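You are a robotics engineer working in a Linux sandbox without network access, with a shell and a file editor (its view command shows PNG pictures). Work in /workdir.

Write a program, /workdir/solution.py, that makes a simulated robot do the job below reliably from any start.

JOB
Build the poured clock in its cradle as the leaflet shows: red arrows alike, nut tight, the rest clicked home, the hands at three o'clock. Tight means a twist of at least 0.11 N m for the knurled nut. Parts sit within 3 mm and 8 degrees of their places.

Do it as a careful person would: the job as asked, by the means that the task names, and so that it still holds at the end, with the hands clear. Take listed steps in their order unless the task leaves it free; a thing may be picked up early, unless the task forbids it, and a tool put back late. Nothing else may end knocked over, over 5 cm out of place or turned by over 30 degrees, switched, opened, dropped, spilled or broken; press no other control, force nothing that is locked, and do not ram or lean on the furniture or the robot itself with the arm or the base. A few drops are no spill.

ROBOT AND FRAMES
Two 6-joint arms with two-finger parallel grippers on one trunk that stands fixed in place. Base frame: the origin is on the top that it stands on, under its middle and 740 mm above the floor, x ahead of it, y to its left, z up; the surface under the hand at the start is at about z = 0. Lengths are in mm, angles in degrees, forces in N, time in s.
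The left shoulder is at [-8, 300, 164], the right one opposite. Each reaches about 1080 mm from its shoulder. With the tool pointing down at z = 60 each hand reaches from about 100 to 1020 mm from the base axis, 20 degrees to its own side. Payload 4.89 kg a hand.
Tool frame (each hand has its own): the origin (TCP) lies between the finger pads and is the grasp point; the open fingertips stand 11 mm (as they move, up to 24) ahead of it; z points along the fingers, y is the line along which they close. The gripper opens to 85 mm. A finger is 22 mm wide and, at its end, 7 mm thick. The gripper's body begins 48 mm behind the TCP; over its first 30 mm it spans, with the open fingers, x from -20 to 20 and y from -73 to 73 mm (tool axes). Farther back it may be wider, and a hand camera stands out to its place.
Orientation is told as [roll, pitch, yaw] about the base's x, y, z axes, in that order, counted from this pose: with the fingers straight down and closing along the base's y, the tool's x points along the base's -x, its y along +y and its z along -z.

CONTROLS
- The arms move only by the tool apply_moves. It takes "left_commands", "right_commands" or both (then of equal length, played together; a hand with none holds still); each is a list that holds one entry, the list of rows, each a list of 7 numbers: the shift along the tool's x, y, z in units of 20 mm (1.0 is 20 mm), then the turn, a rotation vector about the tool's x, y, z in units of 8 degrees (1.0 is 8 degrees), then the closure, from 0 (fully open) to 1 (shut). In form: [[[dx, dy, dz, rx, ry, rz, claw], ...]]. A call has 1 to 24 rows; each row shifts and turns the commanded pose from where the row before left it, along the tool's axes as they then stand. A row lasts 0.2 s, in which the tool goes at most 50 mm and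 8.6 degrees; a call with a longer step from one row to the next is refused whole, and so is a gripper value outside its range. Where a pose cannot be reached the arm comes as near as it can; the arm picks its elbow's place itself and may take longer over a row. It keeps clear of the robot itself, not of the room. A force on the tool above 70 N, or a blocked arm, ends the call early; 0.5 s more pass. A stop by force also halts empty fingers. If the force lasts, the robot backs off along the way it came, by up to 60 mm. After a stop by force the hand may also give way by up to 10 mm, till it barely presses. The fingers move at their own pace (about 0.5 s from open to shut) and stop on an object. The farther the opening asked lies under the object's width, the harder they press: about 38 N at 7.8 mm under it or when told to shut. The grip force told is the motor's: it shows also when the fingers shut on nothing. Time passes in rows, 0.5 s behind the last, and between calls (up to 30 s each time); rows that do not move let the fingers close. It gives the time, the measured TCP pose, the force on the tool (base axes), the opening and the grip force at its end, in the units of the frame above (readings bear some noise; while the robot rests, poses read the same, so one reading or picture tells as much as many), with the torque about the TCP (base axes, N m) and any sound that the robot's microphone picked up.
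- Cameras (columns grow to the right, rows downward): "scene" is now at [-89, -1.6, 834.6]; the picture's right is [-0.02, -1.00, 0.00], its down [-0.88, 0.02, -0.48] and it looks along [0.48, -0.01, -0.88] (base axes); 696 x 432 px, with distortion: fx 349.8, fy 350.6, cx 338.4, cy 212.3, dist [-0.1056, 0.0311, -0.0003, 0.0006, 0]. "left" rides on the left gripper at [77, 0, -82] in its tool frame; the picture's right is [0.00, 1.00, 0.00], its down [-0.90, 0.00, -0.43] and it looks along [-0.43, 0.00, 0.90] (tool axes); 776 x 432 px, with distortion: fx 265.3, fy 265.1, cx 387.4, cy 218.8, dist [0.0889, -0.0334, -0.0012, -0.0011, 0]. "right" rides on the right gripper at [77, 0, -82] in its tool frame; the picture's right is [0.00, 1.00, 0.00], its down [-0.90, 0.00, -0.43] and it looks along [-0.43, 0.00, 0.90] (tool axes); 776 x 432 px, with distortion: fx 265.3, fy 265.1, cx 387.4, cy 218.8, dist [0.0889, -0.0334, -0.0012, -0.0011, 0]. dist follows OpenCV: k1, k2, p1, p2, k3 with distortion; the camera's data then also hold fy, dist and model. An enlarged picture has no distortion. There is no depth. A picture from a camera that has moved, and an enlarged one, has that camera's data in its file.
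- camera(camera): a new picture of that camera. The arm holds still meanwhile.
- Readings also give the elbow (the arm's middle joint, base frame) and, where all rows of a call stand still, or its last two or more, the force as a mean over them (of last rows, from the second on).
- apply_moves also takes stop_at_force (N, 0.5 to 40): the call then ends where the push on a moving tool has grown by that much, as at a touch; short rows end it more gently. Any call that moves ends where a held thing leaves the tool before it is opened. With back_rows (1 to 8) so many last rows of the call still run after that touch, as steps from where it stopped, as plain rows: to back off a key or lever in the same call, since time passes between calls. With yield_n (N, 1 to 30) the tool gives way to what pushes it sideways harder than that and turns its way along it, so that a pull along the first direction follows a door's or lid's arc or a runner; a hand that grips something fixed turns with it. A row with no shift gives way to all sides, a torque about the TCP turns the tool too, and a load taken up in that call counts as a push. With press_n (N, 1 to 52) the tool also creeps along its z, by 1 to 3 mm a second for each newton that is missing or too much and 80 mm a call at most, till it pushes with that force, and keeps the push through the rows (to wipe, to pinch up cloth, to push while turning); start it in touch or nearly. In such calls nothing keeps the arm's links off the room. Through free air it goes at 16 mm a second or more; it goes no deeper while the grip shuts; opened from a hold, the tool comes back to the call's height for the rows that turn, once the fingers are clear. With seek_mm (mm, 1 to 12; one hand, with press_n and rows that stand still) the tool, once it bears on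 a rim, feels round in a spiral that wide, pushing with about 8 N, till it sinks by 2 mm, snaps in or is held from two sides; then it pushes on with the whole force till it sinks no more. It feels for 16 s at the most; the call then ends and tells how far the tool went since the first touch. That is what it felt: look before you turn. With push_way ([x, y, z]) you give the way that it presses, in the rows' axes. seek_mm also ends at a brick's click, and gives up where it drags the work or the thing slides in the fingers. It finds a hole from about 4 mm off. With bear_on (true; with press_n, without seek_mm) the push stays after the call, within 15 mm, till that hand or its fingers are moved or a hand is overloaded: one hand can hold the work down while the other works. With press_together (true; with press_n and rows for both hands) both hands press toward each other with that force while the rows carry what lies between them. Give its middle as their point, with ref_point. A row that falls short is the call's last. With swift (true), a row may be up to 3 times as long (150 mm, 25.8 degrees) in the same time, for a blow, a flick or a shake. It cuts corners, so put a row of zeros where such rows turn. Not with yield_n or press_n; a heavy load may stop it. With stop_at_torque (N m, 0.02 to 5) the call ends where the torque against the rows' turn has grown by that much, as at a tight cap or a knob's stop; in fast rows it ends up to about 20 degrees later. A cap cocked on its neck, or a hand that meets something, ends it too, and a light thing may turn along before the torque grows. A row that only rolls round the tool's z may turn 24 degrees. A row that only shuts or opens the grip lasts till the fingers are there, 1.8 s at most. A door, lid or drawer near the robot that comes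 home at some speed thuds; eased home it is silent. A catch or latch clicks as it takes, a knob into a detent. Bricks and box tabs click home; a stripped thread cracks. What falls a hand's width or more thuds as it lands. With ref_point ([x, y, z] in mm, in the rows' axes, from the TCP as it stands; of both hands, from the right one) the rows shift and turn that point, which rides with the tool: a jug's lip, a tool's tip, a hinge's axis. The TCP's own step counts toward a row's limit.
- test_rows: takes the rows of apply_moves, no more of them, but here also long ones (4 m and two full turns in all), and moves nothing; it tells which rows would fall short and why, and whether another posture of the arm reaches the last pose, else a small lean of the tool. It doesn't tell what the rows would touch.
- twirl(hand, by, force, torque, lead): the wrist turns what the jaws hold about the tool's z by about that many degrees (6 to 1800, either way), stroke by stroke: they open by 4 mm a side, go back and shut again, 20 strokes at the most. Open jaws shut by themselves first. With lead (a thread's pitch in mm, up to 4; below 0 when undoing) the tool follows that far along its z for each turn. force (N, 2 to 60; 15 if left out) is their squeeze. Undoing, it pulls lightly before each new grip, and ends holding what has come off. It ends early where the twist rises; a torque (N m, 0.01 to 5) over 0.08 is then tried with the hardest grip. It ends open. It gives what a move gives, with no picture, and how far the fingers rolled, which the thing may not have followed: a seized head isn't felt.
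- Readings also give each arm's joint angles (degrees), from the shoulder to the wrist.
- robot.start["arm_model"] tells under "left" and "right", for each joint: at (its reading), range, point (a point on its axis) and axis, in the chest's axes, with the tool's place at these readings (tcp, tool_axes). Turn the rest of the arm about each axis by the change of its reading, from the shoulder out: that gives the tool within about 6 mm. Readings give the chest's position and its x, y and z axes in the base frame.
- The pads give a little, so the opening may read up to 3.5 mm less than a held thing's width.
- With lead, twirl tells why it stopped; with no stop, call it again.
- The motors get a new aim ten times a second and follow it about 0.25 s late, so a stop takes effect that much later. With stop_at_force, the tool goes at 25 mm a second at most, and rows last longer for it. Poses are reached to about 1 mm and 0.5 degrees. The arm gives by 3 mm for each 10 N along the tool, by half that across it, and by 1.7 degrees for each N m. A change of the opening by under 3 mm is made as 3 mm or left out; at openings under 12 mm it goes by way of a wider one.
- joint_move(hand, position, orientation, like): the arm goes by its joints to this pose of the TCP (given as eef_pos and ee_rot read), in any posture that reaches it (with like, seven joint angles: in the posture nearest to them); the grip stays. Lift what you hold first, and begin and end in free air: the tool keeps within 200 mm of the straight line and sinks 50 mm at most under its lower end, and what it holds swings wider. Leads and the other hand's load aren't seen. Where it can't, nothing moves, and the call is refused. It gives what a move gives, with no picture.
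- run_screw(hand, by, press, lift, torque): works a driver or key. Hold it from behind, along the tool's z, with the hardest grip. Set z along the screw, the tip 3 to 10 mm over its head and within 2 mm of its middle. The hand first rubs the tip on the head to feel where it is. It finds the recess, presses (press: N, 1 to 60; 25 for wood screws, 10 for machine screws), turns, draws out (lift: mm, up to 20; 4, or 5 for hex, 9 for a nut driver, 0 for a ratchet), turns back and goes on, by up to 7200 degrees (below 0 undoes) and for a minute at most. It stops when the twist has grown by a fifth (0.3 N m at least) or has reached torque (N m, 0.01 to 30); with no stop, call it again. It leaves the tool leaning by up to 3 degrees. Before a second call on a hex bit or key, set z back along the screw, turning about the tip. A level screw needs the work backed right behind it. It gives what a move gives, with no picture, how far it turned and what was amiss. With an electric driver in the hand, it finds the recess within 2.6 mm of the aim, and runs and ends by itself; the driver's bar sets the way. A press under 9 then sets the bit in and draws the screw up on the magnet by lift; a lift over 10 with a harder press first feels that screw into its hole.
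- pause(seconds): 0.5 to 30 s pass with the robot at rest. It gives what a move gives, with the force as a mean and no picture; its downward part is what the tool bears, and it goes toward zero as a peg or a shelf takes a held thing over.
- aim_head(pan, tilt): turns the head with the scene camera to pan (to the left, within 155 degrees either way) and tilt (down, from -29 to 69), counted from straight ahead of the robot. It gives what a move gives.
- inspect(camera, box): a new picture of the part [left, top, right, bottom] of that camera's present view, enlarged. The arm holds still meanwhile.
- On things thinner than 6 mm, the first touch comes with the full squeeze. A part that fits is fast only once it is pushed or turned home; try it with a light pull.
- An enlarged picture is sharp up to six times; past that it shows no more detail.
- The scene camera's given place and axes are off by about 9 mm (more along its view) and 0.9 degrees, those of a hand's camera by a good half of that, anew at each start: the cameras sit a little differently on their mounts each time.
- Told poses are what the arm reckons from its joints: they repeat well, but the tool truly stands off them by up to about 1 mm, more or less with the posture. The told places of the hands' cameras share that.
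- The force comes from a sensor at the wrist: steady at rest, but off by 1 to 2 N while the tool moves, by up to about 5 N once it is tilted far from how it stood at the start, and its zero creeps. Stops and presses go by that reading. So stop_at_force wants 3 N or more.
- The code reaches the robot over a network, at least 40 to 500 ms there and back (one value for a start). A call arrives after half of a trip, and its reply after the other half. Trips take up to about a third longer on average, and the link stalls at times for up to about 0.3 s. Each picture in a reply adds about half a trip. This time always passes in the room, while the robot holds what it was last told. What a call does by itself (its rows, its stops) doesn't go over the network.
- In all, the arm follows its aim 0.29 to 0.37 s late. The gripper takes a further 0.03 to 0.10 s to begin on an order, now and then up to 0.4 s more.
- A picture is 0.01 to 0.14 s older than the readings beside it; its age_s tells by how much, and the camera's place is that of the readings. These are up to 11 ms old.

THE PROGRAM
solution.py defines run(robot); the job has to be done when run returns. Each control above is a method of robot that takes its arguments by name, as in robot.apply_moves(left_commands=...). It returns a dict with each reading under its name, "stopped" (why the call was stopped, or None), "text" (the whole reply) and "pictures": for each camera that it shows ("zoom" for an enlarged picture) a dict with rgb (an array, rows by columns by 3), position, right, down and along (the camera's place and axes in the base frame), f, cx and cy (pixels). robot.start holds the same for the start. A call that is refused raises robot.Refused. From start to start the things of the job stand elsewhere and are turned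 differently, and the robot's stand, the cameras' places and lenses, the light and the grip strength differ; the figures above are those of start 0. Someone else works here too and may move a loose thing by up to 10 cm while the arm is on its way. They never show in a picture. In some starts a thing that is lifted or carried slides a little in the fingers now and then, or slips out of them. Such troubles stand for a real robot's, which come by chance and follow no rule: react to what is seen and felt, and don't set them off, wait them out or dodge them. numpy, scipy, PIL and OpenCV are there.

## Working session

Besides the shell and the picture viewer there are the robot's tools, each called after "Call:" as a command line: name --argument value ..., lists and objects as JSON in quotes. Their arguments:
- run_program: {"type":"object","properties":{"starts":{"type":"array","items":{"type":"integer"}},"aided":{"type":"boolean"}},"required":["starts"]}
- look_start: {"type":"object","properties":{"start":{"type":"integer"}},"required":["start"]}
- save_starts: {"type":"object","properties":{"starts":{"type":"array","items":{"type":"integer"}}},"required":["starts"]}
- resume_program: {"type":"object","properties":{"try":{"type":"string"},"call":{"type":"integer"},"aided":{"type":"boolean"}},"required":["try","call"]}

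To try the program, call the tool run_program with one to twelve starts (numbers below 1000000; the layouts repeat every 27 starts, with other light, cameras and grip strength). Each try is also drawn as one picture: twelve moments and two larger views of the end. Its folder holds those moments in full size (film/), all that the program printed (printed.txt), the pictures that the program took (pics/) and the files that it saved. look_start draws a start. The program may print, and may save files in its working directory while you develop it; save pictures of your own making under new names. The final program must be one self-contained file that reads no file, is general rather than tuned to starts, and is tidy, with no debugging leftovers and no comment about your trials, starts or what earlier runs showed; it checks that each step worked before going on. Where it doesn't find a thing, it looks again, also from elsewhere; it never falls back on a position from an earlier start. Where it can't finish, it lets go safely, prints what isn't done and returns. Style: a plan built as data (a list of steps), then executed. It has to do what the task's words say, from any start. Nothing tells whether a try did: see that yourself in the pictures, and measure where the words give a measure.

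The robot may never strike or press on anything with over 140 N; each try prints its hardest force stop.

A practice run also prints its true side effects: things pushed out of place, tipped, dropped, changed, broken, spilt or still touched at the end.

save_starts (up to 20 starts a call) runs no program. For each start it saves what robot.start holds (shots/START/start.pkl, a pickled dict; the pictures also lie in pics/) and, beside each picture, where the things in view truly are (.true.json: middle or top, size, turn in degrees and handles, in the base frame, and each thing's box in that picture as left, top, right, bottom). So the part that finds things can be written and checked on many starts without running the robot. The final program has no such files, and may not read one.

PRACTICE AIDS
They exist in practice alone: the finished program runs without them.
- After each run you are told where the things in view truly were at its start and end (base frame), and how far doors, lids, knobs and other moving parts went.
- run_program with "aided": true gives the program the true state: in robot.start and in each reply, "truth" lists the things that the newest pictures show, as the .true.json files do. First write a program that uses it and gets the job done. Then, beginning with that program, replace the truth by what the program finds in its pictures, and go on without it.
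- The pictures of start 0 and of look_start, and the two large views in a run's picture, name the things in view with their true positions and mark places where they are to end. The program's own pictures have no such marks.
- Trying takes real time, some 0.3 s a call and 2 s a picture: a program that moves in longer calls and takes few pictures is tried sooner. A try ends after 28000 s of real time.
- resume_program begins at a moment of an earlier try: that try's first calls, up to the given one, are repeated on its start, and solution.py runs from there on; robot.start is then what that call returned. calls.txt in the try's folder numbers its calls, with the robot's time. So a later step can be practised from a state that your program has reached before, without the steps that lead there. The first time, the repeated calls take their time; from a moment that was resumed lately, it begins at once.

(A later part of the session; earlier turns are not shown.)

```bash
cd /workdir && cat src/50_plan.py
```

```text
# ---------------------------------------------------------------- planning grips

@dataclass(eq=False)
class Hold:
    """A way for the pads to bear on a part, in the part's frame.

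    They must cover at least so much of a line that runs midway between them. They close across the part's axis
    unless a direction is given. To fit the part or pass it on, they must keep within the free heights.
    """

    width: float
    line: np.ndarray
    least: float
    free: tuple = (-np.inf, np.inf)
    closing: np.ndarray = None
    cost: float = 0.0


def round_hold(width, low, high, least, *free):
    return Hold(width, np.outer((low, high), UP), least, free)


BODY = {SMALL: round_hold(13, 0, 8, 4, 2.0, np.inf), LARGE: round_hold(18, 0, 8, 4, 2.0, np.inf),
        NUT: round_hold(19.6, 0, 8, 4, 0.8, np.inf), WASHER: round_hold(24, -3, 3, 2.2, -7.0, np.inf),
        CAP: round_hold(12, 0, 6, 3.5, 0.8, np.inf), MOVEMENT: round_hold(56, 0, 16, 6, 2.5, np.inf),
        HOUR_HAND: round_hold(16, 0, 6.5, 3.5, 0.8, np.inf), MINUTE_HAND: round_hold(16, 0, 6.5, 3.5, 0.8, np.inf)}
BY_THE_PEG = round_hold(6, -6, 0, 3.5, -np.inf, -1.4)
BY_THE_BUSH = replace(round_hold(7.8, 18, 38, 10, 17.5, np.inf), cost=4)
PITCHES = (0, 12, -12, 24, -24, 36, -36, 48, -48)
STEEP_PITCHES = (*PITCHES, 58, 66)
REST_AXES = np.array([tool_axes(0, pitch) for pitch in range(-42, 67, 6)] + [turn(heading(0), roll) @ tool_down(0) for roll in (-42, 42)])


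def pointer_holds(thing):
    """Holds on the hub of a clock's hand and on the widest part of its blade: by the edges, or by the flats if it lies on edge."""
    x, y, _ = widest_corner(thing.kind)
    if abs(thing.pose.R[2, 1]) > 0.6:
        return [Hold(width, np.array([(at - 3, 0, width / 2), (at + 3, 0, width / 2)]), 5, closing=UP, cost=at / 20)
                for at, width in ((0, 6.5), (x, 2))]
    lengthwise = [Hold(16, np.outer((2, 6.5), UP), 3.2, (2.5, np.inf), heading(0), cost=4)] * (thing.tilt < 20)
    return [Hold(16, np.outer((0, 6.5), UP), 2.6), Hold(2 * y, np.array([(x, 0, -1), (x, 0, 3)]), 2.8, cost=3), *lengthwise]


def any_holds(thing):
    """All holds by which a part can be lifted, never mind how it then sits in the fingers."""
    kind = thing.kind
    if kind in POINTERS:
        return pointer_holds(thing)
    holds = [replace(BODY[kind], free=(-np.inf, np.inf))] + [BY_THE_PEG] * (kind in MARKERS) + [BY_THE_BUSH] * (kind is MOVEMENT)
    if abs(thing.tilt - 90) < 15:
        across = unit(np.cross(UP, thing.pose.R[2]))
        for skew in np.radians((15, 30, 45, 60, 75, 90, 105, 120, 135, 150, 165)):
            closing, along = across * np.cos(skew) + UP * np.sin(skew), UP * np.cos(skew) - across * np.sin(skew)
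            depths = kind.points @ closing
            ends = np.array([kind.points[edge].mean(0) for edge in (depths < depths.min() + 0.3, depths > depths.max() - 0.3)])
            length = np.ptp(ends @ along) + 3
            holds.append(Hold(np.ptp(depths), ends.mean(0) + np.outer((-length / 2, length / 2), along), length - 0.1,
                              closing=closing, cost=1 + 2.5 * abs(np.sin(2 * skew))))
    return holds


@dataclass
class Grip:
    """A tool pose at which to shut the fingers from a gap, and the part's pose in the tool after that."""

    pose: Pose
    held: Pose
    hold: Hold
    gap: float
    near: Pose = None
    away: Pose = None

    @property
    def slant(self):
        """Angle between the fingers and the part's axis."""
        return lean_of(-self.held.R[:, 2])

    def tool_for(self, pose):
        """The tool pose that brings the held part to a pose."""
        return holding(self.held.p, pose.p, pose.R @ self.held.R.T)


def head_grip(kind):
    """The grip in which a hand takes a marker squarely by its head."""
    hold = BODY[kind]
    return Grip(None, Pose((tip_ahead(hold.width) + hold.free[0] + 0.5) * UP, tool_down(0).T), hold, hold.width + 11)


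def grip_yaws(thing, hold):
    if hold.closing is not None:
        return bearing(thing.pose.R @ hold.closing) + vec(-90, 90)
    if thing.kind in POINTERS:
        return thing.pose.yaw + vec(0, 180)
    if thing.kind is MOVEMENT and thing.tilt < 25 and hold is not BY_THE_BUSH:
        return thing.pose.yaw + vec(0, 90, 180, 270)
    if min(thing.tilt, 180 - thing.tilt) < 9:
        return np.arange(0, 360, 15)
    return bearing(thing.pose.R[:, 2]) + vec(0, 180)


def grips_with(obstacles, thing, hold, axes, play):
    """Yields the best few grips with these tool axes and so much play on either side of the part, with their costs."""
    part = axes.T @ thing.pose.R
    if hold.closing is None:
        part = Rotation.from_rotvec(np.cross(part[:, 2], unit(part[:, 2] * (1, 0, 1)))).as_matrix() @ part
    tip, centre, line = tip_ahead(hold.width), hold.line.mean(0), part @ (hold.line[1] - hold.line[0])
    overlap = 2.6 if hold.closing is None else 1.6
    places = np.array([(x, 0, tip - depth) for x in range(-14, 15) for depth in np.arange(-1, 13, 0.4)])
    spots = (places[:, None, None] + np.linspace(-0.5, 0.5, 17)[:, None, None] * line
             + np.outer((-overlap, overlap, -3.8, 3.8, -5, 5), unit(np.cross(line, vec(0, 1, 0)))))
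    on_pad = (np.abs(spots[..., 0]) <= PAD / 2) & (spots[..., 2] <= tip)
    corners = np.array([(x, 0, z) for x in (-PAD / 2, PAD / 2) for z in (tip, tip - 30)])
    heights = (corners - places[:, None]) @ part[:, 2] + centre[2]
    good = ((on_pad[..., :2].all(-1).mean(1) * norm(line) >= hold.least)
            & (heights.min(1) >= hold.free[0]) & (heights.max(1) <= hold.free[1]))
    places, cover, gap = places[good], on_pad[good].mean((1, 2)), hold.width + 2 * play
    origins = thing.pose.to_base(centre) - places @ axes.T
    points = finger_skin(round(gap), round(hold.width)) @ axes.T
    for sample in (points[::47], points[::7], points):
        clear = clearances(obstacles, sample + UP, origins, 1.5) > 1.45 if len(places) else []
        places, cover, origins = places[clear], cover[clear], origins[clear]
    if not len(places):
        return
    cost = 10 * (1 - cover) + 0.05 * np.abs(places[:, 0]) + 1.2 * (3.4 - clearances(obstacles, points[::2], origins + 3 * UP, 3.4))
    for low, high in ((-14, -5), (-4, 4), (5, 14)):
        choice = np.flatnonzero((places[:, 0] >= low) & (places[:, 0] <= high))
        if len(choice):
            i = choice[cost[choice].argmin()]
            yield cost[i], Grip(Pose(origins[i], axes), Pose(places[i] - part @ centre, part), hold, gap)


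def awkwardness(kind, axis):
    """For each of the REST_AXES, a cost of putting down a part that has its axis so in the tool.

    A part is of use upright, a marker also on its side, a ring also upside down; for most, on its side is halfway there.
    """
    tilts, leans = (np.degrees(np.arccos(np.clip(REST_AXES[:, 2] @ way, -1, 1))) for way in (axis, -UP))
    attitudes = {0: 0, 90: 0 if kind in MARKERS else 170 if kind in POINTERS else 30, 180: 0 if kind in (NUT, WASHER) else 170}
    costs = [cost + np.interp(np.abs(tilts - tilt), (0, 8, 180), (0, 1, 170)) for tilt, cost in attitudes.items()]
    return np.min(costs, axis=0) + leans / 30


def settings(kind, grip):
    """Ways to put a held part down, as cost, the tool's axes and its height; the best first."""
    ups = REST_AXES[:, 2].T
    lowest = (grip.held.to_base(kind.points) @ ups).min(0)
    drops = np.maximum(lowest - (finger_skin(round(grip.gap), round(grip.hold.width)) @ ups).min(0) + 0.6, 0)
    costs = awkwardness(kind, grip.held.R[:, 2]) + 0.4 * drops
    return sorted(zip(costs, REST_AXES, drops - lowest), key=lambda setting: setting[0])


class Agenda:
    """A search that does the cheapest piece of work first; a piece may note further work, or a result."""

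    def __init__(self):
        self.queue, self.order = [], counter()

    def note(self, cost, work, *arguments):
        heapq.heappush(self.queue, (cost, next(self.order), work, arguments))

    def results(self):
        while self.queue:
            cost, _, work, arguments = heapq.heappop(self.queue)
            if work:
                work(cost, *arguments)
            else:
                yield arguments


class Planner:
    """Chooses hands, grips and places that the arms can reach and the room allows."""

    def __init__(self, rig, room):
        self.rig, self.room = rig, room
        self.failed = []
        self.pushed_from = []

    def round(self, thing, reach):
        return [solid for solid in self.room.obstacles(thing) if solid.distance(thing.middle) < thing.kind.reach + reach]

    def eludes(self, thing):
        """Whether the fingers have missed a part more than once where it lies."""
        return sum(apart(pose.p, thing.middle) < 25 for pose in self.failed) > 1

    def allows(self, hand, pose, gap, but=None, rise=0.0):
        """Whether a hand can be at a pose, and come down to it from higher up."""
        obstacles = self.room.obstacles(but)
        if not all(self.rig.reaches(hand, pose.shifted(height * UP), obstacles) for height in {0, rise}):
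            return False
        points = pose.to_base(hand_skin(round(gap), 3))
        return swept(obstacles, points) > 0.2 and swept(obstacles, points + 3 * UP, rise * UP) > 0.8

    def lets_in(self, hand, pose, gap, but=None):
        """Whether a hand can come to a pose along its fingers, and leave it that way."""
        return self.allows(hand, pose, gap, but) and self.allows(hand, pose.backed(45), gap, but, rise=70)

    def with_ways(self, hand, thing, grip):
        """The grip with a pose to come in from and one to go out to, or None where there is no such way."""
        if not self.allows(hand, grip.pose, grip.gap, thing):
            return None
        obstacles, back = self.room.obstacles(thing), -grip.pose.R[:, 2]
        points = grip.pose.to_base(hand_skin(round(grip.gap), 3)) + 2 * UP

        def open_to(shift):
            return self.allows(hand, grip.pose.shifted(shift), grip.gap, thing, rise=70) and swept(obstacles, points, shift) > 0.8

        back = next(filter(open_to, (45 * back, 85 * back)), None)
        if back is None:
            return None
        load = thing.pose.to_base(thing.kind.points) + 2 * UP
        least = min(swept(obstacles, load) - 0.3, 1.0)
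        for out in [25 * UP, back] + [2 * UP + 45 * heading(angle) for angle in range(0, 360, 30)]:
            if min(swept(obstacles, load, out), swept(obstacles, load + out, 90 * UP)) > least and open_to(out):
                return replace(grip, near=grip.pose.shifted(back), away=grip.pose.shifted(out))
        return None

    def picks(self, thing, holds, pitches, bias=lambda axes: 0, drawback=lambda hand, grip: 0):
        """Yields hands with grips that they can make, best first.

        Bias gives a further cost of the tool's axes; drawback gives one of the whole grip, or None to rule it out.
        """
        obstacles, agenda = self.round(thing, 80), Agenda()

        def place(cost, hold, axes, play):
            rough = holding(20 * UP, thing.middle, axes)
            hands = [hand for hand, arm in self.rig.arms.items() if arm.room(rough) > 0 and arm.leeway(rough) > -15]
            for (more, grip), hand in product(grips_with(obstacles, thing, hold, axes, play) if hands else [], hands):
                tried = sum(norm(pose.p - grip.pose.p) < 8 and abs(pose.R[:, 1] @ axes[:, 1]) > 0.9 for pose in self.failed)
                agenda.note(cost + more + 1.5 * tried + apart(thing.middle, self.rig.arms[hand].base) / 400, check, hand, grip)

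        def check(cost, hand, grip):
            if (more := drawback(hand, grip)) is not None:
                agenda.note(cost + more, find_ways, hand, grip)

        def find_ways(cost, hand, grip):
            if grip := self.with_ways(hand, thing, grip):
                agenda.note(cost + 0.05 * max(20 - self.rig.arms[hand].leeway(grip.pose), 0), None, hand, grip)

        for hold in holds:
            for yaw, pitch, play in product(grip_yaws(thing, hold), pitches, (4.5, 3.0)):
                axes = tool_axes(yaw, pitch)
                agenda.note(hold.cost + bias(axes) + 0.08 * abs(pitch) + 0.004 * abs(wrap(yaw)) + 4.5 - play, place, hold, axes, play)
        return agenda.results()

    def gains(self, thing, shifts):
        """For shifts of a part along a line over its floor, how much better it would lie there; 0 past an obstacle."""
        higher = [solid for solid in self.round(thing, 150) if solid.top > thing.foot + 3]
        gaps = clearances(higher, thing.pose.to_base(thing.kind.points), shifts)
        shade = [replace(disc, half=FACE_RADIUS * 2 * UP) for disc in self.room.disc if disc.top > thing.foot + 3]
        space = np.minimum(clearance(higher + shade, thing.middle + shifts) - thing.kind.reach, 30)
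        remote = np.linalg.norm(thing.middle + shifts - self.room.cradle.p * (1, 0, 0), axis=1)
        gain = space - 0.1 * remote - 0.05 * np.linalg.norm(shifts, axis=1)
        return (gain - gain[0]) * (np.minimum.accumulate(gaps) > min(gaps[0] - 0.3, 1.0))

    def behind(self, thing, way):
        """Yields poses, each with a cost, in which shut fingertips stand ready to push a part along a way."""
        points, across = thing.pose.to_base(thing.kind.points), np.cross(UP, way)
        heights = {floor.top + 1 for floor in self.room.floors
                   if thing.foot - 3 < floor.top < points[:, 2].max() - 2.3 and floor.distance(thing.middle) < 45}
        rear = thing.middle + (((points - thing.middle) @ way).min() - 4) * way
        size, leans = min(np.ptp(points[:, 2]), 16), [(0, 0), *product((15, 30, 45, 62), range(0, 360, 45))]
        for (lean, towards), swing in product(leans, (90, -90, 0, 180)):
            axes = turn(heading(bearing(way) + towards + 90), lean) @ tool_down(bearing(way) + swing)
            shut = finger_skin(0, 0) @ axes.T
            tips, more = (shut[shut[:, 2] < shut[:, 2].min() + share * size] for share in (0.55, 1))
            if (more @ way).max() - (tips @ way).max() > 0.6 * size:
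                continue
            front = (tips @ way).max() * way + (tips @ across).mean() * across + tips[:, 2].min() * UP
            for height, aside in product({*heights, thing.middle[2] - 2}, (0, 5, -5, 8.5, -8.5) if swing % 180 else (0, 4, -4)):
                cost = 0.1 * lean + 0.4 * abs(aside) + 0.3 * height
                yield cost, Pose(at_height(rear + aside * across, height) - front, axes)

    def pushes(self, thing):
        """Yields hands, poses of their shut fingertips, and shifts from there that push a part into the open; best first."""
        nearest, obstacles = self.round(thing, 50), self.round(thing, 150)
        lengths, agenda = np.arange(0, 80, 4), Agenda()

        def stroke(cost, start, way, gains):
            points = start.to_base(hand_skin(0, 4)) + UP
            points = points[points[:, 2] < 90]
            meets = swept(thing.solids, points - UP, 30 * way) < -min(3, 0.3 * thing.kind.height)
            if meets and clearance(nearest, points).min() > 1.45:
                free = np.minimum.accumulate(clearances(obstacles, points, np.outer(lengths + 4, way), 2.0)) > 1.45
                if (gains * free).max() > 1:
                    agenda.note(cost + gains.max() - (gains * free).max(), check, start, way * (lengths[(gains * free).argmax()] + 4))

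        def check(cost, start, shift):
            for hand in self.rig.by_nearness(start.p):
                if self.lets_in(hand, start, 0) and self.lets_in(hand, start.shifted(shift), 0, thing):
                    agenda.note(cost, None, hand, start, shift)

        for way in circle(1, 24):
            gains = self.gains(thing, np.outer(lengths, way))
            for cost, start in self.behind(thing, way) if gains.max() > 1 else ():
                tried = sum(norm(pose.p - start.p) < 10 for pose in self.pushed_from)
                agenda.note(cost - gains.max() + 6 * tried, stroke, start, way, gains)
        return agenda.results()

    def placings(self, hand, grip, poses, rise):
        """Yields those of some poses that a hand can bring its part to, each with the lowest tool pose over it."""
        tips = grip.held.to_local(finger_skin(round(grip.gap), round(grip.hold.width)))[:, 2].min()
        tools = [(pose, grip.tool_for(pose).shifted(max(0.6 - tips, 0) * UP)) for pose in poses]
        for pose, tool in sorted(tools, key=lambda pair: abs(lean_and_yaw(pair[1].R)[1]) - 0.3 * apart(pair[0].p, self.rig.arms[hand].base)):
            if self.allows(hand, tool, grip.gap, rise=rise):
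                yield pose, tool

    def meetings(self, giver, giving, taking):
        """Yields poses for both hands to pass a marker on: close by, low and away from the clock, in case it falls."""
        rig, taker, lean = self.rig, OTHER[giver], turn(heading(0), 45 * SIDE[giver])
        axes = max((lean.T @ tool_down(yaw) for yaw in (90, -90)), key=lambda axes: axes @ giving.held.R[:, 2] @ lean @ UP)
        points = np.array(list(product(range(160, 481, 30), range(-330, 331, 30), (55, 90, 140, 200))), float)
        way, from_clock = (np.linalg.norm((points - place)[:, :2], axis=1) for place in (rig.aim[giver].p, self.room.cradle.p))
        over_stand = clearance(self.room.stands, points * (1, 1, 0)) < 15
        cost = way + 2 * points[:, 2] + 2 * np.maximum(190 - from_clock, 0) + 60 * over_stand
        obstacles, skin_points = self.room.obstacles(), hand_skin(40, 12)
        for point in points[np.argsort(cost)]:
            offer, take = holding(giving.held.p, point, axes), holding(taking.held.p, point, lean @ tool_down(0))
            poses = (giver, offer), (taker, take), (taker, take.backed(65)), (giver, offer.backed(50))
            if all(clearance(obstacles, pose.to_base(skin_points)).min() > 15 and rig.reaches(hand, pose, obstacles)
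                   for hand, pose in poses):
                yield offer, take

    def free_spots(self, kind, near):
        """Places on the bare table where a part is easy to take again, the best first."""
        room = self.room
        spots = np.array([room.cradle.to_base(vec(x, y, 0)) for x in range(-240, 121, 20) for y in range(-420, 421, 20)])
        others = [solid for solid in room.obstacles() if solid is not room.table]
        space = np.minimum(*(clearance(others, spots + z * UP) for z in (3, 65))) - kind.reach
        from_bases = np.array([[apart(spot, arm.base) for arm in self.rig.arms.values()] for spot in spots])
        from_cradle = np.linalg.norm(spots - room.cradle.p, axis=1)
        good = (space > 20) & (spots[:, 0] > 150) & (from_cradle > CLOCK_ZONE + 40) & (from_bases.min(1) > 255)
        cost = np.linalg.norm(spots - near, axis=1) / 100 + 0.15 * np.maximum(45 - space, 0) + np.maximum(from_bases.max(1) - 680, 0) / 40
        return spots[good][np.argsort(cost[good])]

    def rests(self, hand, kind, grip):
        """Yields tool poses in which a hand can leave the part that it holds on the table, as usefully as it can."""
        spots = self.free_spots(kind, self.rig.aim[hand].p)[:40:4]
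        for (_, leaning, height), spot, yaw in product(settings(kind, grip)[:5], spots, (0, 60, -60, 120, -120, 180)):
            axes = turn(UP, yaw) @ leaning
            pose = Pose(at_height(spot - axes @ grip.held.to_base(kind.middle), height), axes)
            if self.lets_in(hand, pose, grip.gap):
                yield pose
```

```bash
cd /workdir && cat src/45_scout.py src/40_rig.py
```

```text
# ---------------------------------------------------------------- looking for things

class Scout:
    """Takes the hand cameras round the table and keeps the model of the room up to date."""

    HIGH = [vec(10, 0, 245)]
    OVER_CLOCK = [vec(45, 0, 170)]
    ASKANCE = [vec(25, 0, 110)]
    CLOSE = [vec(25, -50, 100), vec(25, 50, 100)]

    def __init__(self, rig):
        self.rig = rig
        self.room = None
        self.rounds = self.vain_searches = 0
        self.side = 0.0
        self.leads = []
        self.nothing_at = []

    def overview(self, tilt):
        """A picture of the table from the head, with the arms out of its way."""
        rig = self.rig
        for hand in HANDS:
            rig.park(hand)
        rig.call("aim_head", pan=0, tilt=tilt)
        rig.lens["scene"] = View.of(rig.call("camera", camera="scene")["pictures"]["scene"])
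        return rig.look("scene", vec(330, 0, 0), 1.7)

    def spot_fixtures(self):
        """The rack's rough pose and the cradle's rough centre, as the head sees them."""
        for tilt in (64, 58, 69):
            view = self.overview(tilt)
            if rack := rack_in(view, flat_pose(vec(300, -100, RACK_TOP), 0), (220, 380), 1.4)[0]:
                centre = cradle_in(view, flat_pose(at_height(rack.to_base(vec(30, 230, 0)), PLATE_TOP), 0), 190)
                if centre is not None:
                    return Pose(at_height(rack.p, RACK_TOP), rack.R), centre
        raise Trouble("the rack and the cradle do not both show")

    def find_fixtures(self):
        """Measures rack and cradle, and on the way how the hand cameras truly sit."""
        rack, centre = self.spot_fixtures()
        rig, sightings = self.rig, []
        rig.tall = Room(rack, flat_pose(at_height(centre, 0), rack.yaw), []).tall
        for hand in HANDS:
            rig.park(OTHER[hand])
            sightings += self.sight_rack(hand, rack)
        mounts, rack = adjust_mounts(sightings, rack)
        rig.correction.update(mounts)
        self.room = Room(rack, flat_pose(at_height(centre, 0), rack.yaw), rig.arms.values())
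        cradles = []
        for yaw in (90, -90, 0, 180):
            hand, _ = self.stand_over(at_height(centre, 50), self.OVER_CLOCK, yaw)
            cradles += filter(None, [cradle_from(rig.look(hand, centre, 1.2), centre)])
            if len(cradles) == 2:
                self.room = Room(rack, between(*cradles, 0.5), rig.arms.values())
                return self.find_leaflet()
        raise Trouble("the cradle does not show clearly")

    def find_leaflet(self):
        """Narrows the space that is kept clear for the leaflet to where it truly stands."""
        rig, room = self.rig, self.room
        around = flat_pose(room.cradle.to_base(vec(190, -25, 0)), room.cradle.yaw)
        for back, aside in ((135, 0), (190, 40), (100, -40)):
            hand, _ = self.stand_over(around.to_base(vec(-back, aside, 75)), self.OVER_CLOCK)
            if foot := leaflet_in(rig.look(hand, around.p, 1.1), around):
                room.leaflet = leaflet_at(foot, LEAFLET_HALF + 6)
                break
        rig.tall = room.tall

    def sight_rack(self, hand, rack):
        sightings = []
        for yaw, pitch, height in ((90, 0, 135), (0, 0, 110), (0, 20, 140), (-90, 0, 135), (-180, 0, 110),
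                                   (-45, 0, 120), (45, 20, 150), (135, -20, 120), (-135, 20, 150)):
            pose = holding(vec(45, 0, height), rack.p, tool_axes(yaw * SIDE[hand], pitch))
            path = len(sightings) < 5 and self.rig.arms[hand].can_take(pose) and self.rig.route(hand, pose)
            if path:
                self.rig.follow(hand, path, rest=2)
                view = self.rig.look(hand, rack.p, 1.7)
                holes = rack_sighting(view, rack)
                sightings += [(hand, view, *holes)] if holes else []
        if len(sightings) < 3:
            raise Trouble(f"the {hand} camera does not see the rack's holes")
        return sightings

    def stand_over(self, point, offsets, yaw=0.0):
        """Brings a hand to the first of some poses that have a point at these offsets, in as plain sight as can be."""
        rig, choices = self.rig, []
        for (rank, hand), pitch, swing in product(enumerate(rig.by_nearness(point)), (0, 20, 40, -20, -36), range(-180, 180, 30)):
            poses = [holding(offset, point, tool_axes(yaw + swing, pitch)) for offset in offsets]
            hidden = max(self.room.hidden(rig.camera_at(hand, pose).camera.p, point + circle(5, 6)) for pose in poses)
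            choices.append((1500 * hidden + 350 * rank + max(3.5 * pitch, -10 * pitch) + abs(swing), hand, poses))
        choices.sort(key=lambda choice: choice[0])
        for _, hand, poses in islice((choice for choice in choices if self.suits(*choice[1:])), 16):
            rig.park(OTHER[hand])
            if path := rig.route(hand, poses[0], poses[1:]):
                rig.follow(hand, path, rest=2)
                return hand, poses
        raise Trouble(f"no camera gets a view of {point.round()}")

    def suits(self, hand, poses):
        solids, points = self.room.walls + [self.room.table], hand_skin(round(self.rig.gap(hand)), 10)
        return all(self.rig.reaches(hand, pose, solids) and clearance(solids, pose.to_base(points)).min() > 15 for pose in poses)

    def find_face(self):
        """Measures the face where it was last seen, else wherever it is near the cradle."""
        room = self.room
        places = [room.face.p] if room.face else []
        places += [room.cradle.to_base(vec(x, y, FACE_TOP)) for x, y in ((20, 260), (-120, 330), (60, 420), (0, 0), (-120, -150), (60, -250))]
        for place, yaw in product(places, (0, -60)):
            known = room.face is not None and place is room.face.p
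            hand, _ = self.stand_over(place, self.OVER_CLOCK, yaw)
            view = self.rig.look(hand, place, 1.3 if known else 1.0)
            rough = face_in(view, flat_pose(place, 0), 130 if known else 240, 1.0 if known else 1.3)
            if rough is None:
                continue
            if apart(rough.p, place) > 25 or not known:
                hand, _ = self.stand_over(rough.p, self.OVER_CLOCK, yaw)
                view = self.rig.look(hand, rough.p, 1.3)
            face, rings = face_from_rings([view], rough)
            if rings >= 6 and (face := by_arrow(view, face)):
                room.face = face
                return face
        raise Trouble("the face is nowhere to be seen")

    def find_face_by_markers(self):
        """Measures the face in the cradle by its four large markers."""
        hand, _ = self.stand_over(self.room.face.p, self.OVER_CLOCK, self.side)
        face = face_from_markers(self.rig.look(hand, self.room.face.p, 1.3), self.room.face)
        if face is None:
            raise Trouble("the large markers do not all show in their places")
        self.room.shift_face(face)
        return face

    def find_socket(self, hand, point):
        """Where a socket is now, as the face can turn a little on the shaft and with the movement in its nest."""
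        face, ring = self.room.face, ring_near(self.rig.look(hand, point, 3.0), flat_pose(point, 0))
        if ring is None:
            return point
        self.room.shift_face(face.turned(turn(UP, bearing(ring - face.p) - bearing(point - face.p)), face.p))
        return ring

    def find_blade(self, hand, kind, hub, quarters=(0,)):
        """By how much a hand of the clock is turned away from a pose over the face; None if it does not show."""
        view = self.rig.look(hand, hub.to_base(vec(30, 0, 0)), 2.0)
        found = (blade_in(view, kind, hub, quarter + np.arange(-45, 45.1, 0.5)) for quarter in quarters)
        return next((angle for angle in found if angle is not None), None)

    def scan(self, hand, centre, zoom, reach=400.0, faintest=0.5):
        """Brings the list of loose parts up to date for what a hand's camera sees from where it is."""
        rig, room = self.rig, self.room
        view, own = rig.look(hand, centre, zoom), [Solid.box(rig.pose(hand), *spans) for spans in fingers(rig.gap(hand))]
        on_face = centre[2] > FACE_TOP - 3
        sweep = Sweep.of_face(view, room, own) if on_face else Sweep.of_table(view, centre, room, own)
        room.things = [thing for thing in room.things if not sweep.misses(thing)]
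        for thing in room.things:
            sweep.hide(thing.solids)
        for blobs in sweep.blobs(faintest):
            point, kinds = blobs[0].point, room.still_loose([kind for blob in blobs for kind in blob.kinds])
            if not kinds or not room.within(point) or apart(point, centre) > reach:
                continue
            size = 2 * max(kind.reach for kind in kinds) + 45
            close = rig.look(hand, point, np.clip(1.63 * norm(point - view.camera.p) / size, 1, 6))
            for blob in blobs:
                if thing := identify(room, [close], blob, 0.025 * min(self.vain_searches, 2)):
                    room.add(thing)
                    sweep.hide(thing.solids)
                    break

    def survey_spots(self):
        """Places to look at, one round over the table; each round looks from another side and between the last."""
        cradle, odd = self.room.cradle.p, self.rounds % 2
        rows = [(cradle[0] + 90 - 60 * odd, (130, -110, -380)), (cradle[0] - 120 - 60 * odd, (-380, -110, 130))]
        spots = [vec(x, cradle[1] + y + (130 * odd if y > 0 else -60 * odd), 0) for x, ys in rows for y in ys]
        return spots + [vec(50 - 50 * odd, 170, 0), vec(50 - 50 * odd, -170, 0)]

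    def survey(self, done=lambda: False):
        """Goes once round the table, or until what is wanted has turned up."""
        yaw, spots = (0, 100, -100, 180)[self.rounds % 4], self.survey_spots()
        self.rounds += not done()
        for spot in sorted(spots, key=lambda spot: self.rig.by_nearness(spot)[0]):
            if done():
                return
            try:
                hand, _ = self.stand_over(spot, self.HIGH, yaw)
            except Trouble:
                continue
            self.scan(hand, spot, 1.4)

    def look_round(self, point, yaws):
        """Scans a place from several sides."""
        for yaw in yaws:
            with suppress(Trouble):
                hand, _ = self.stand_over(at_height(point, max(point[2], 50)), self.OVER_CLOCK, yaw)
                self.scan(hand, point, 1.2)

    def look_under_face(self, done):
        """Scans the cradle's plate slantwise between the posts, until what is wanted has turned up."""
        for angle in range(15, 360, 60):
            spot = self.room.cradle.to_base(62 * heading(angle) + (PLATE_TOP + 6) * UP)
            with suppress(Trouble):
                if not done():
                    self.scan(self.stand_over(spot, self.ASKANCE, angle + 180)[0], spot, 2.2, 70, faintest=0.25)

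    def examine(self, thing):
        """Looks closely from two sides at a part and at what lies round it; None if it is not there."""
        rig, room, middle = self.rig, self.room, thing.middle
        long = thing.kind not in SMALL_KINDS
        side = self.side + 110 * self.letdowns(thing)
        hand, poses = self.stand_over(middle, [offset + long * 30 * UP for offset in self.CLOSE], side)
        zoom = 2.2 if long else 4.0
        views = [rig.look(hand, middle, zoom)]
        rig.move(hand, poses[1], rest=2)
        views.append(rig.look(hand, middle, zoom))
        room.forget(thing)
        kinds = [MOVEMENT] if thing.kind is MOVEMENT else POINTERS if long else SMALL_KINDS
        blob = Blob(middle, kinds, thing.pose.yaw + np.arange(-8, 9, 4) if kinds is POINTERS else None)
        mirrors_table = thing.kind.colour == "silver" and thing.foot < RACK_TOP
        found = identify(room, views[::-1], blob, 0.14 if mirrors_table else 0.04 + 0.05 * min(self.letdowns(thing), 2))
        if found:
            room.add(found)
        else:
            self.nothing_at.append(middle)
        self.scan(hand, middle, 1.2, thing.kind.reach + 70 if found else 400)
        return found and room.add(found)

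    def letdowns(self, thing):
        """How often a close look or the fingers have found nothing where a part now seems to be."""
        return sum(norm(point - thing.middle) < 10 for point in self.nothing_at)

    def still_there(self, hand, thing):
        """Whether a hand's camera sees a part where it was measured, or at least cannot tell."""
        kind, view = thing.kind, self.rig.look(hand, thing.middle, 4.0 if thing.kind in SMALL_KINDS else 2.0)
        if self.room.hidden(view.camera.p, thing.middle + circle(3, 4)):
            return True
        patch = Patch(view, thing.middle, kind.reach + 8, 0.28 * max(1.0, kind.reach / 25), kind)
        fit, pose = refine(kind, thing.pose, [patch], vec(2, 2, 0.3, 1, 1, 10))
        return fit > 0.7 * thing.fit and norm(pose.to_base(kind.middle) - thing.middle) < 2

    def each(self, wanted):
        """Yields the wanted ones of the parts that are known, one after the other and freshly measured."""
        done = []
        for _ in range(16):
            things = [thing for thing in self.room.things
                      if wanted(thing) and thing not in done and self.letdowns(thing) < 3 + self.vain_searches]
            if not things:
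                return
            done.append(min(things, key=lambda thing: (self.letdowns(thing), thing.sure, -thing.fit)))
            try:
                done.append(self.examine(done[-1]))
            except Trouble:
                continue
            if done[-1] and wanted(done[-1]):
                yield done[-1]

    def search(self, kind):
        """Looks for a part of a kind: where one was lost, among those that may have been mistaken, then all round."""
        def known():
            return any(thing.kind is kind and not self.letdowns(thing) for thing in self.room.things)

        if self.vain_searches >= 12 and not known():
            raise Trouble(f"no {kind.name} is to be seen anywhere")
        while self.leads and not known():
            lead = self.leads.pop()
            for place in [at_height(lead, 0), self.room.face.p][::1 if apart(lead, self.room.face.p) > FACE_RADIUS else -1]:
                self.look_round(place, (yaw for yaw in (self.side, self.side + 150) if not known()))
        if not known():
            list(self.each(lambda thing: not thing.sure and thing.kind.colour == kind.colour and not known()))
        self.survey(known)
        self.look_round(self.room.face.p, [self.side] * (not known()))
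        if apart(self.room.face.p, self.room.cradle.p) < 20:
            self.look_under_face(known)
        if not known():
            self.vain_searches += 1
            ledges = [thing.pose.to_base(vec(x, 0, 7)) for thing in self.room.pointers for x in (0, 36) if kind is WASHER]
            self.room.things += [Thing(kind, flat_pose(ledge, 0)) for ledge in ledges]


# ---------------------------------------------------------------- moving and looking

class Rig:
    """The robot's controls in terms of base-frame poses."""

    def __init__(self, robot):
        self.robot = robot
        self.state = dict(robot.start)
        chest = Pose(np.array(self.state["chest position"]), np.array(self.state["chest axes"]).T)
        self.arms = {h: Arm(self.state["arm_model"][h], chest) for h in HANDS}
        self.aim = {h: self.pose(h) for h in HANDS}
        self.claw = {h: 1 - min(self.gap(h), FULL_GAP) / FULL_GAP for h in HANDS}
        self.lens = {name: View.of(picture) for name, picture in self.state["pictures"].items()}
        self.mount = {h: Pose(self.pose(h).to_local(self.lens[h].camera.p), self.pose(h).R.T @ self.lens[h].camera.R)
                      for h in HANDS}
        self.lay_by = {h: [Pose(at_height(arm.base + 440 * heading(SIDE[h] * angle), min(330 + 3 * angle, 550)), tool_down(0))
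                           for angle in range(25, 116, 5)] for h, arm in self.arms.items()}
        self.tall = []
        self.clicked = False
        self.correction = {name: Pose(np.zeros(3), np.eye(3)) for name in self.lens}

    def parked(self, hand):
        """Whether an arm is at the end of its lay-by: swung outwards, where it leaves the table to the other."""
        return norm(self.aim[hand].p - self.lay_by[hand][-1].p) < 20

    def pose(self, hand):
        angles = Rotation.from_euler("xyz", self.state[hand + "_ee_rot"], degrees=True)
        return Pose(np.array(self.state[hand + "_eef_pos"], float), angles.as_matrix() @ tool_down(0))

    def gap(self, hand):
        return self.state[hand + "_finger_gap"]

    def force(self, hand):
        return np.array(self.state.get(hand + "_mean force", self.state[hand + "_force"]), float)

    def call(self, control, **arguments):
        reply = getattr(self.robot, control)(**arguments)
        if "time_s" in reply:
            self.state = reply
        self.clicked |= bool(re.search("snap|click", str(reply.get("heard"))))
        return reply

    def row(self, hand, start, end):
        shift, spin = start.to_local(end.p) / 20, turn_between(start.R, end.R) / 8
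        return [float(x) for x in (*shift, *spin, self.claw[hand])]

    def play(self, paths, rest=0, **options):
        """Runs one row to each pose of the paths; tells why it ended early, or None."""
        count = max(len(path) for path in paths.values()) + rest
        paths = {h: [self.aim[h]] + path + [(path or [self.aim[h]])[-1]] * (count - len(path)) for h, path in paths.items()}
        for first in range(0, count, 24):
            last = min(first + 24, count)
            rows = {h + "_commands": [[self.row(h, *path[i:i + 2]) for i in range(first, last)]]
                    for h, path in paths.items()}
            stopped = self.call("apply_moves", **rows, **options)["stopped"]
            row = re.search(r"row (\d+).*on the row's line", stopped or "")
            for hand, path in paths.items():
                now, self.aim[hand] = self.pose(hand), path[last]
                if row:
                    self.aim[hand] = nearest_on(path[first:first + int(row[1]) + 1], now)
                elif stopped or "press_n" in options:
                    self.aim[hand] = now
                elif norm(now.p - path[last].p) > 16 or norm(turn_between(now.R, path[last].R)) > 5:
                    self.aim[hand], stopped = now, "fell short"
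            if "left the tool" in (stopped or ""):
                raise Lost("a part slipped out of the fingers")
            if stopped:
                return stopped
        return None

    @staticmethod
    def line(start, end, step=45.0, spin=8.0):
        change = turn_between(start.R, end.R)
        count = int(max(1, np.ceil(norm(end.p - start.p) / step), np.ceil(norm(change) / spin)))
        return [between(start, end, t) for t in np.arange(1, count + 1) / count]

    def move(self, hand, pose, step=45.0, rest=0, **options):
        return self.play({hand: self.line(self.aim[hand], pose, step)}, rest, **options)

    def move_both(self, goals, step, rest=0, **options):
        """Takes both hands in step along straight lines."""
        shares = np.linspace(0, 1, max(len(self.line(self.aim[h], goals[h], step)) for h in HANDS) + 1)[1:]
        return self.play({h: [between(self.aim[h], goals[h], share) for share in shares] for h in HANDS}, rest, **options)

    def settle(self, hand, pose):
        """Brings a hand in free air to a pose, making up for any drift of the commanded pose."""
        for _ in range(2):
            now = self.pose(hand)
            if norm(now.p - pose.p) < 0.8 and norm(turn_between(now.R, pose.R)) < 0.45:
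                return
            if norm(self.aim[hand].p - pose.p) < 0.01 and norm(turn_between(self.aim[hand].R, pose.R)) < 0.01:
                self.aim[hand] = between(self.aim[hand], now, 0.75)
            self.move(hand, pose, rest=2)

    def touch(self, hand, pose, force=4.0, step=3.0):
        """Goes gently to a pose or until something is in the way; tells how far short of it the hand is."""
        self.move(hand, pose, step, stop_at_force=force)
        if norm(self.pose(hand).p - self.aim[hand].p) > 2:
            self.aim[hand] = self.pose(hand)
        return norm(self.aim[hand].p - pose.p)

    def press(self, hand, force, rows=8, **options):
        """Pushes straight down with a force."""
        down = [float(x) for x in -self.aim[hand].R[2]]
        return self.play({hand: [self.aim[hand]] * rows}, press_n=force, push_way=down, **options)

    def withdraw(self, hand, shift):
        """Moves off whatever the hand bears on, and learns where the commanded pose has got to."""
        self.move(hand, self.aim[hand].shifted(shift), step=20, rest=2)
        self.aim[hand] = self.pose(hand)

    def reaches(self, hand, pose, solids):
        """Whether an arm can take a pose with its links clear of the other, parked arm and of some solids."""
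        arm, other = self.arms[hand], OTHER[hand]
        if not arm.can_take(pose):
            return False
        points, radii = arm.balls(pose)
        outer = arm.links[:, 0] > 2
        whole = np.r_[points, pose.to_base(hand_outline())], np.r_[radii, np.zeros(len(hand_outline()))]
        return ((clearance(solids, points[outer]) - radii[outer]).min() > 12
                and gap_between(*whole, *self.arms[other].balls(self.lay_by[other][-1])) > 58)

    @staticmethod
    def keeps_off(path, solids, margin):
        """Whether a hand stays so far from some solids along a path, or about as far as it is at the path's ends."""
        points = [pose.to_base(hand_skin(40, 12)) for pose in path]
        gaps = [solid.distance(points).min(1) for solid in solids]
        return all(gap.min() > min(margin, gap[0] - 1, gap[-1] - 1) for gap in gaps)

    def can_follow(self, paths):
        """Whether the joints allow the paths, and the robot stays clear of itself."""
        rows = {}
        for hand, path in paths.items():
            arm, path = self.arms[hand], [self.aim[hand]] + path
            angles = [arm.solve(pose) for pose in path]
            if any(q is None for q in angles) or np.abs(np.diff(angles, axis=0)).max() > 45:
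                return False
            if min(arm.room(pose) for pose in path[1:]) < min(1.5, arm.room(path[0])):
                return False
            path = [path[i] for i in np.unique(np.linspace(0, len(path) - 1, 25).round().astype(int))]
            rows[hand + "_commands"] = [[self.row(hand, a, b) for a, b in zip(path, path[1:])]]
        try:
            return "short" not in self.call("test_rows", **rows)["text"]
        except self.robot.Refused:
            return False

    def route(self, hand, goal, then=(), height=TRAVEL_HEIGHT, solids=()):
        """A path to a pose from which those in then can follow; over everything on the table, or lower and clear of solids."""
        way_out = self.lay_by[hand][::-1] if self.parked(hand) else []
        start = [self.aim[hand], *way_out][-1]
        (lean0, yaw0), (lean1, yaw1) = lean_and_yaw(start.R), lean_and_yaw(goal.R)
        if apart(start.p, goal.p) < 12 and norm(turn_between(start.R, goal.R)) < 12:
            height = 0.0
        height += 2.5 * max(norm(lean0) - 45, norm(lean1) - 45, 0)
        first, last = (at_height(p, max(p[2], height)) for p in (start.p, goal.p))
        onward = [p for a, b in zip([goal, *then], then) for p in self.line(a, b)]
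        middle = (first + last) / 2
        detours = [middle, vec(330, middle[1], middle[2]), vec(280, SIDE[hand] * 130, middle[2] + 40),
                   vec(380, middle[1] * 0.6, middle[2] + 90)]
        for via, swing in product(detours, sorted(wrap(yaw1 - yaw0) + vec(-360, 0, 360), key=abs)[:2]):
            length = norm(via - first) + norm(last - via)
            count = int(np.ceil(max(length / 42, (abs(swing) + norm(lean1 - lean0)) / 8, 1)))
            knot = norm(via - first) / max(length, 1e-6)
            path = way_out + (self.line(start, Pose(first, start.R)) if norm(first - start.p) > 1 else [])
            for t in np.arange(1, count + 1) / count:
                p = [np.interp(t, [0, knot, 1], column) for column in np.array([first, via, last]).T]
                lean = Rotation.from_rotvec(lean0 + (lean1 - lean0) * t, degrees=True).as_matrix()
                path.append(Pose(np.array(p), lean @ tool_down(yaw0 + swing * t)))
            path += self.line(path[-1], goal) if norm(last - goal.p) > 1 else []
            whole = [self.aim[hand], *path]
            if self.keeps_off(whole, self.tall, 4) and self.keeps_off(whole, solids, 12) and self.can_follow({hand: path + onward}):
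                return path
        return None

    def travel(self, hand, goal):
        path = self.route(hand, goal)
        if path is None:
            raise Trouble(f"the {hand} hand has no way to {goal.p.round()}")
        self.follow(hand, path, rest=2)
        self.settle(hand, goal)

    def follow(self, hand, path, rest=0):
        stopped = self.play({hand: path}, rest)
        if stopped:
            raise Trouble(f"the {hand} hand was held up: {stopped}")

    def park(self, hand):
        if self.parked(hand):
            return
        gate, *onward = self.lay_by[hand]
        if not (path := self.route(hand, gate, onward)):
            self.move(hand, Pose(at_height(self.aim[hand].p, gate.p[2]), self.aim[hand].R))
            self.call("joint_move", hand=hand, position=list(map(float, gate.p)), orientation=[0, 0, 0],
                      like=list(map(float, np.insert(self.arms[hand].solve(gate), 2, 0))))
            self.aim[hand], path = self.pose(hand), [gate]
        self.follow(hand, path + onward)

    def by_nearness(self, point):
        """The hands, the one that suits a point best first."""
        return sorted(HANDS, key=lambda hand: apart(point, self.arms[hand].base) + 70 * self.parked(hand))

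    def twirl(self, hand, angle, torque, lead):
        """Turns what is between the jaws stroke by stroke; tells whether it got as tight as asked."""
        reply = self.call("twirl", hand=hand, by=angle, force=15, torque=torque, lead=lead)
        self.aim[hand] = self.pose(hand)
        self.set_gap(hand, self.gap(hand))
        return "rose to the torque" in (reply["stopped"] or "")

    def set_gap(self, hand, gap):
        self.claw[hand] = float(np.clip(1 - gap / FULL_GAP, 0, 1))

    def grip(self, hand, gap):
        self.set_gap(hand, gap)
        self.play({hand: [self.aim[hand]]})
        return self.gap(hand)

    def camera_at(self, hand, pose):
        mount = self.mount[hand]
        return replace(self.lens[hand], camera=Pose(pose.to_base(mount.p), pose.R @ mount.R))

    def look(self, camera, point=None, zoom=1.0):
        """A picture of that camera, enlarged round a point."""
        lens = self.lens[camera]
        if camera in HANDS:
            lens = self.camera_at(camera, self.pose(camera)).mounted(self.correction[camera])
        size = vec(*lens.rgb.shape[1::-1])
        half = size / zoom / 2
        middle = size / 2 if point is None else np.clip(lens.project(point), half, size - half)
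        reply = self.call("inspect", camera=camera, box=[float(x) for x in (*(middle - half), *(middle + half))])
        return View.of(reply["pictures"]["zoom"]).mounted(self.correction[camera])
```

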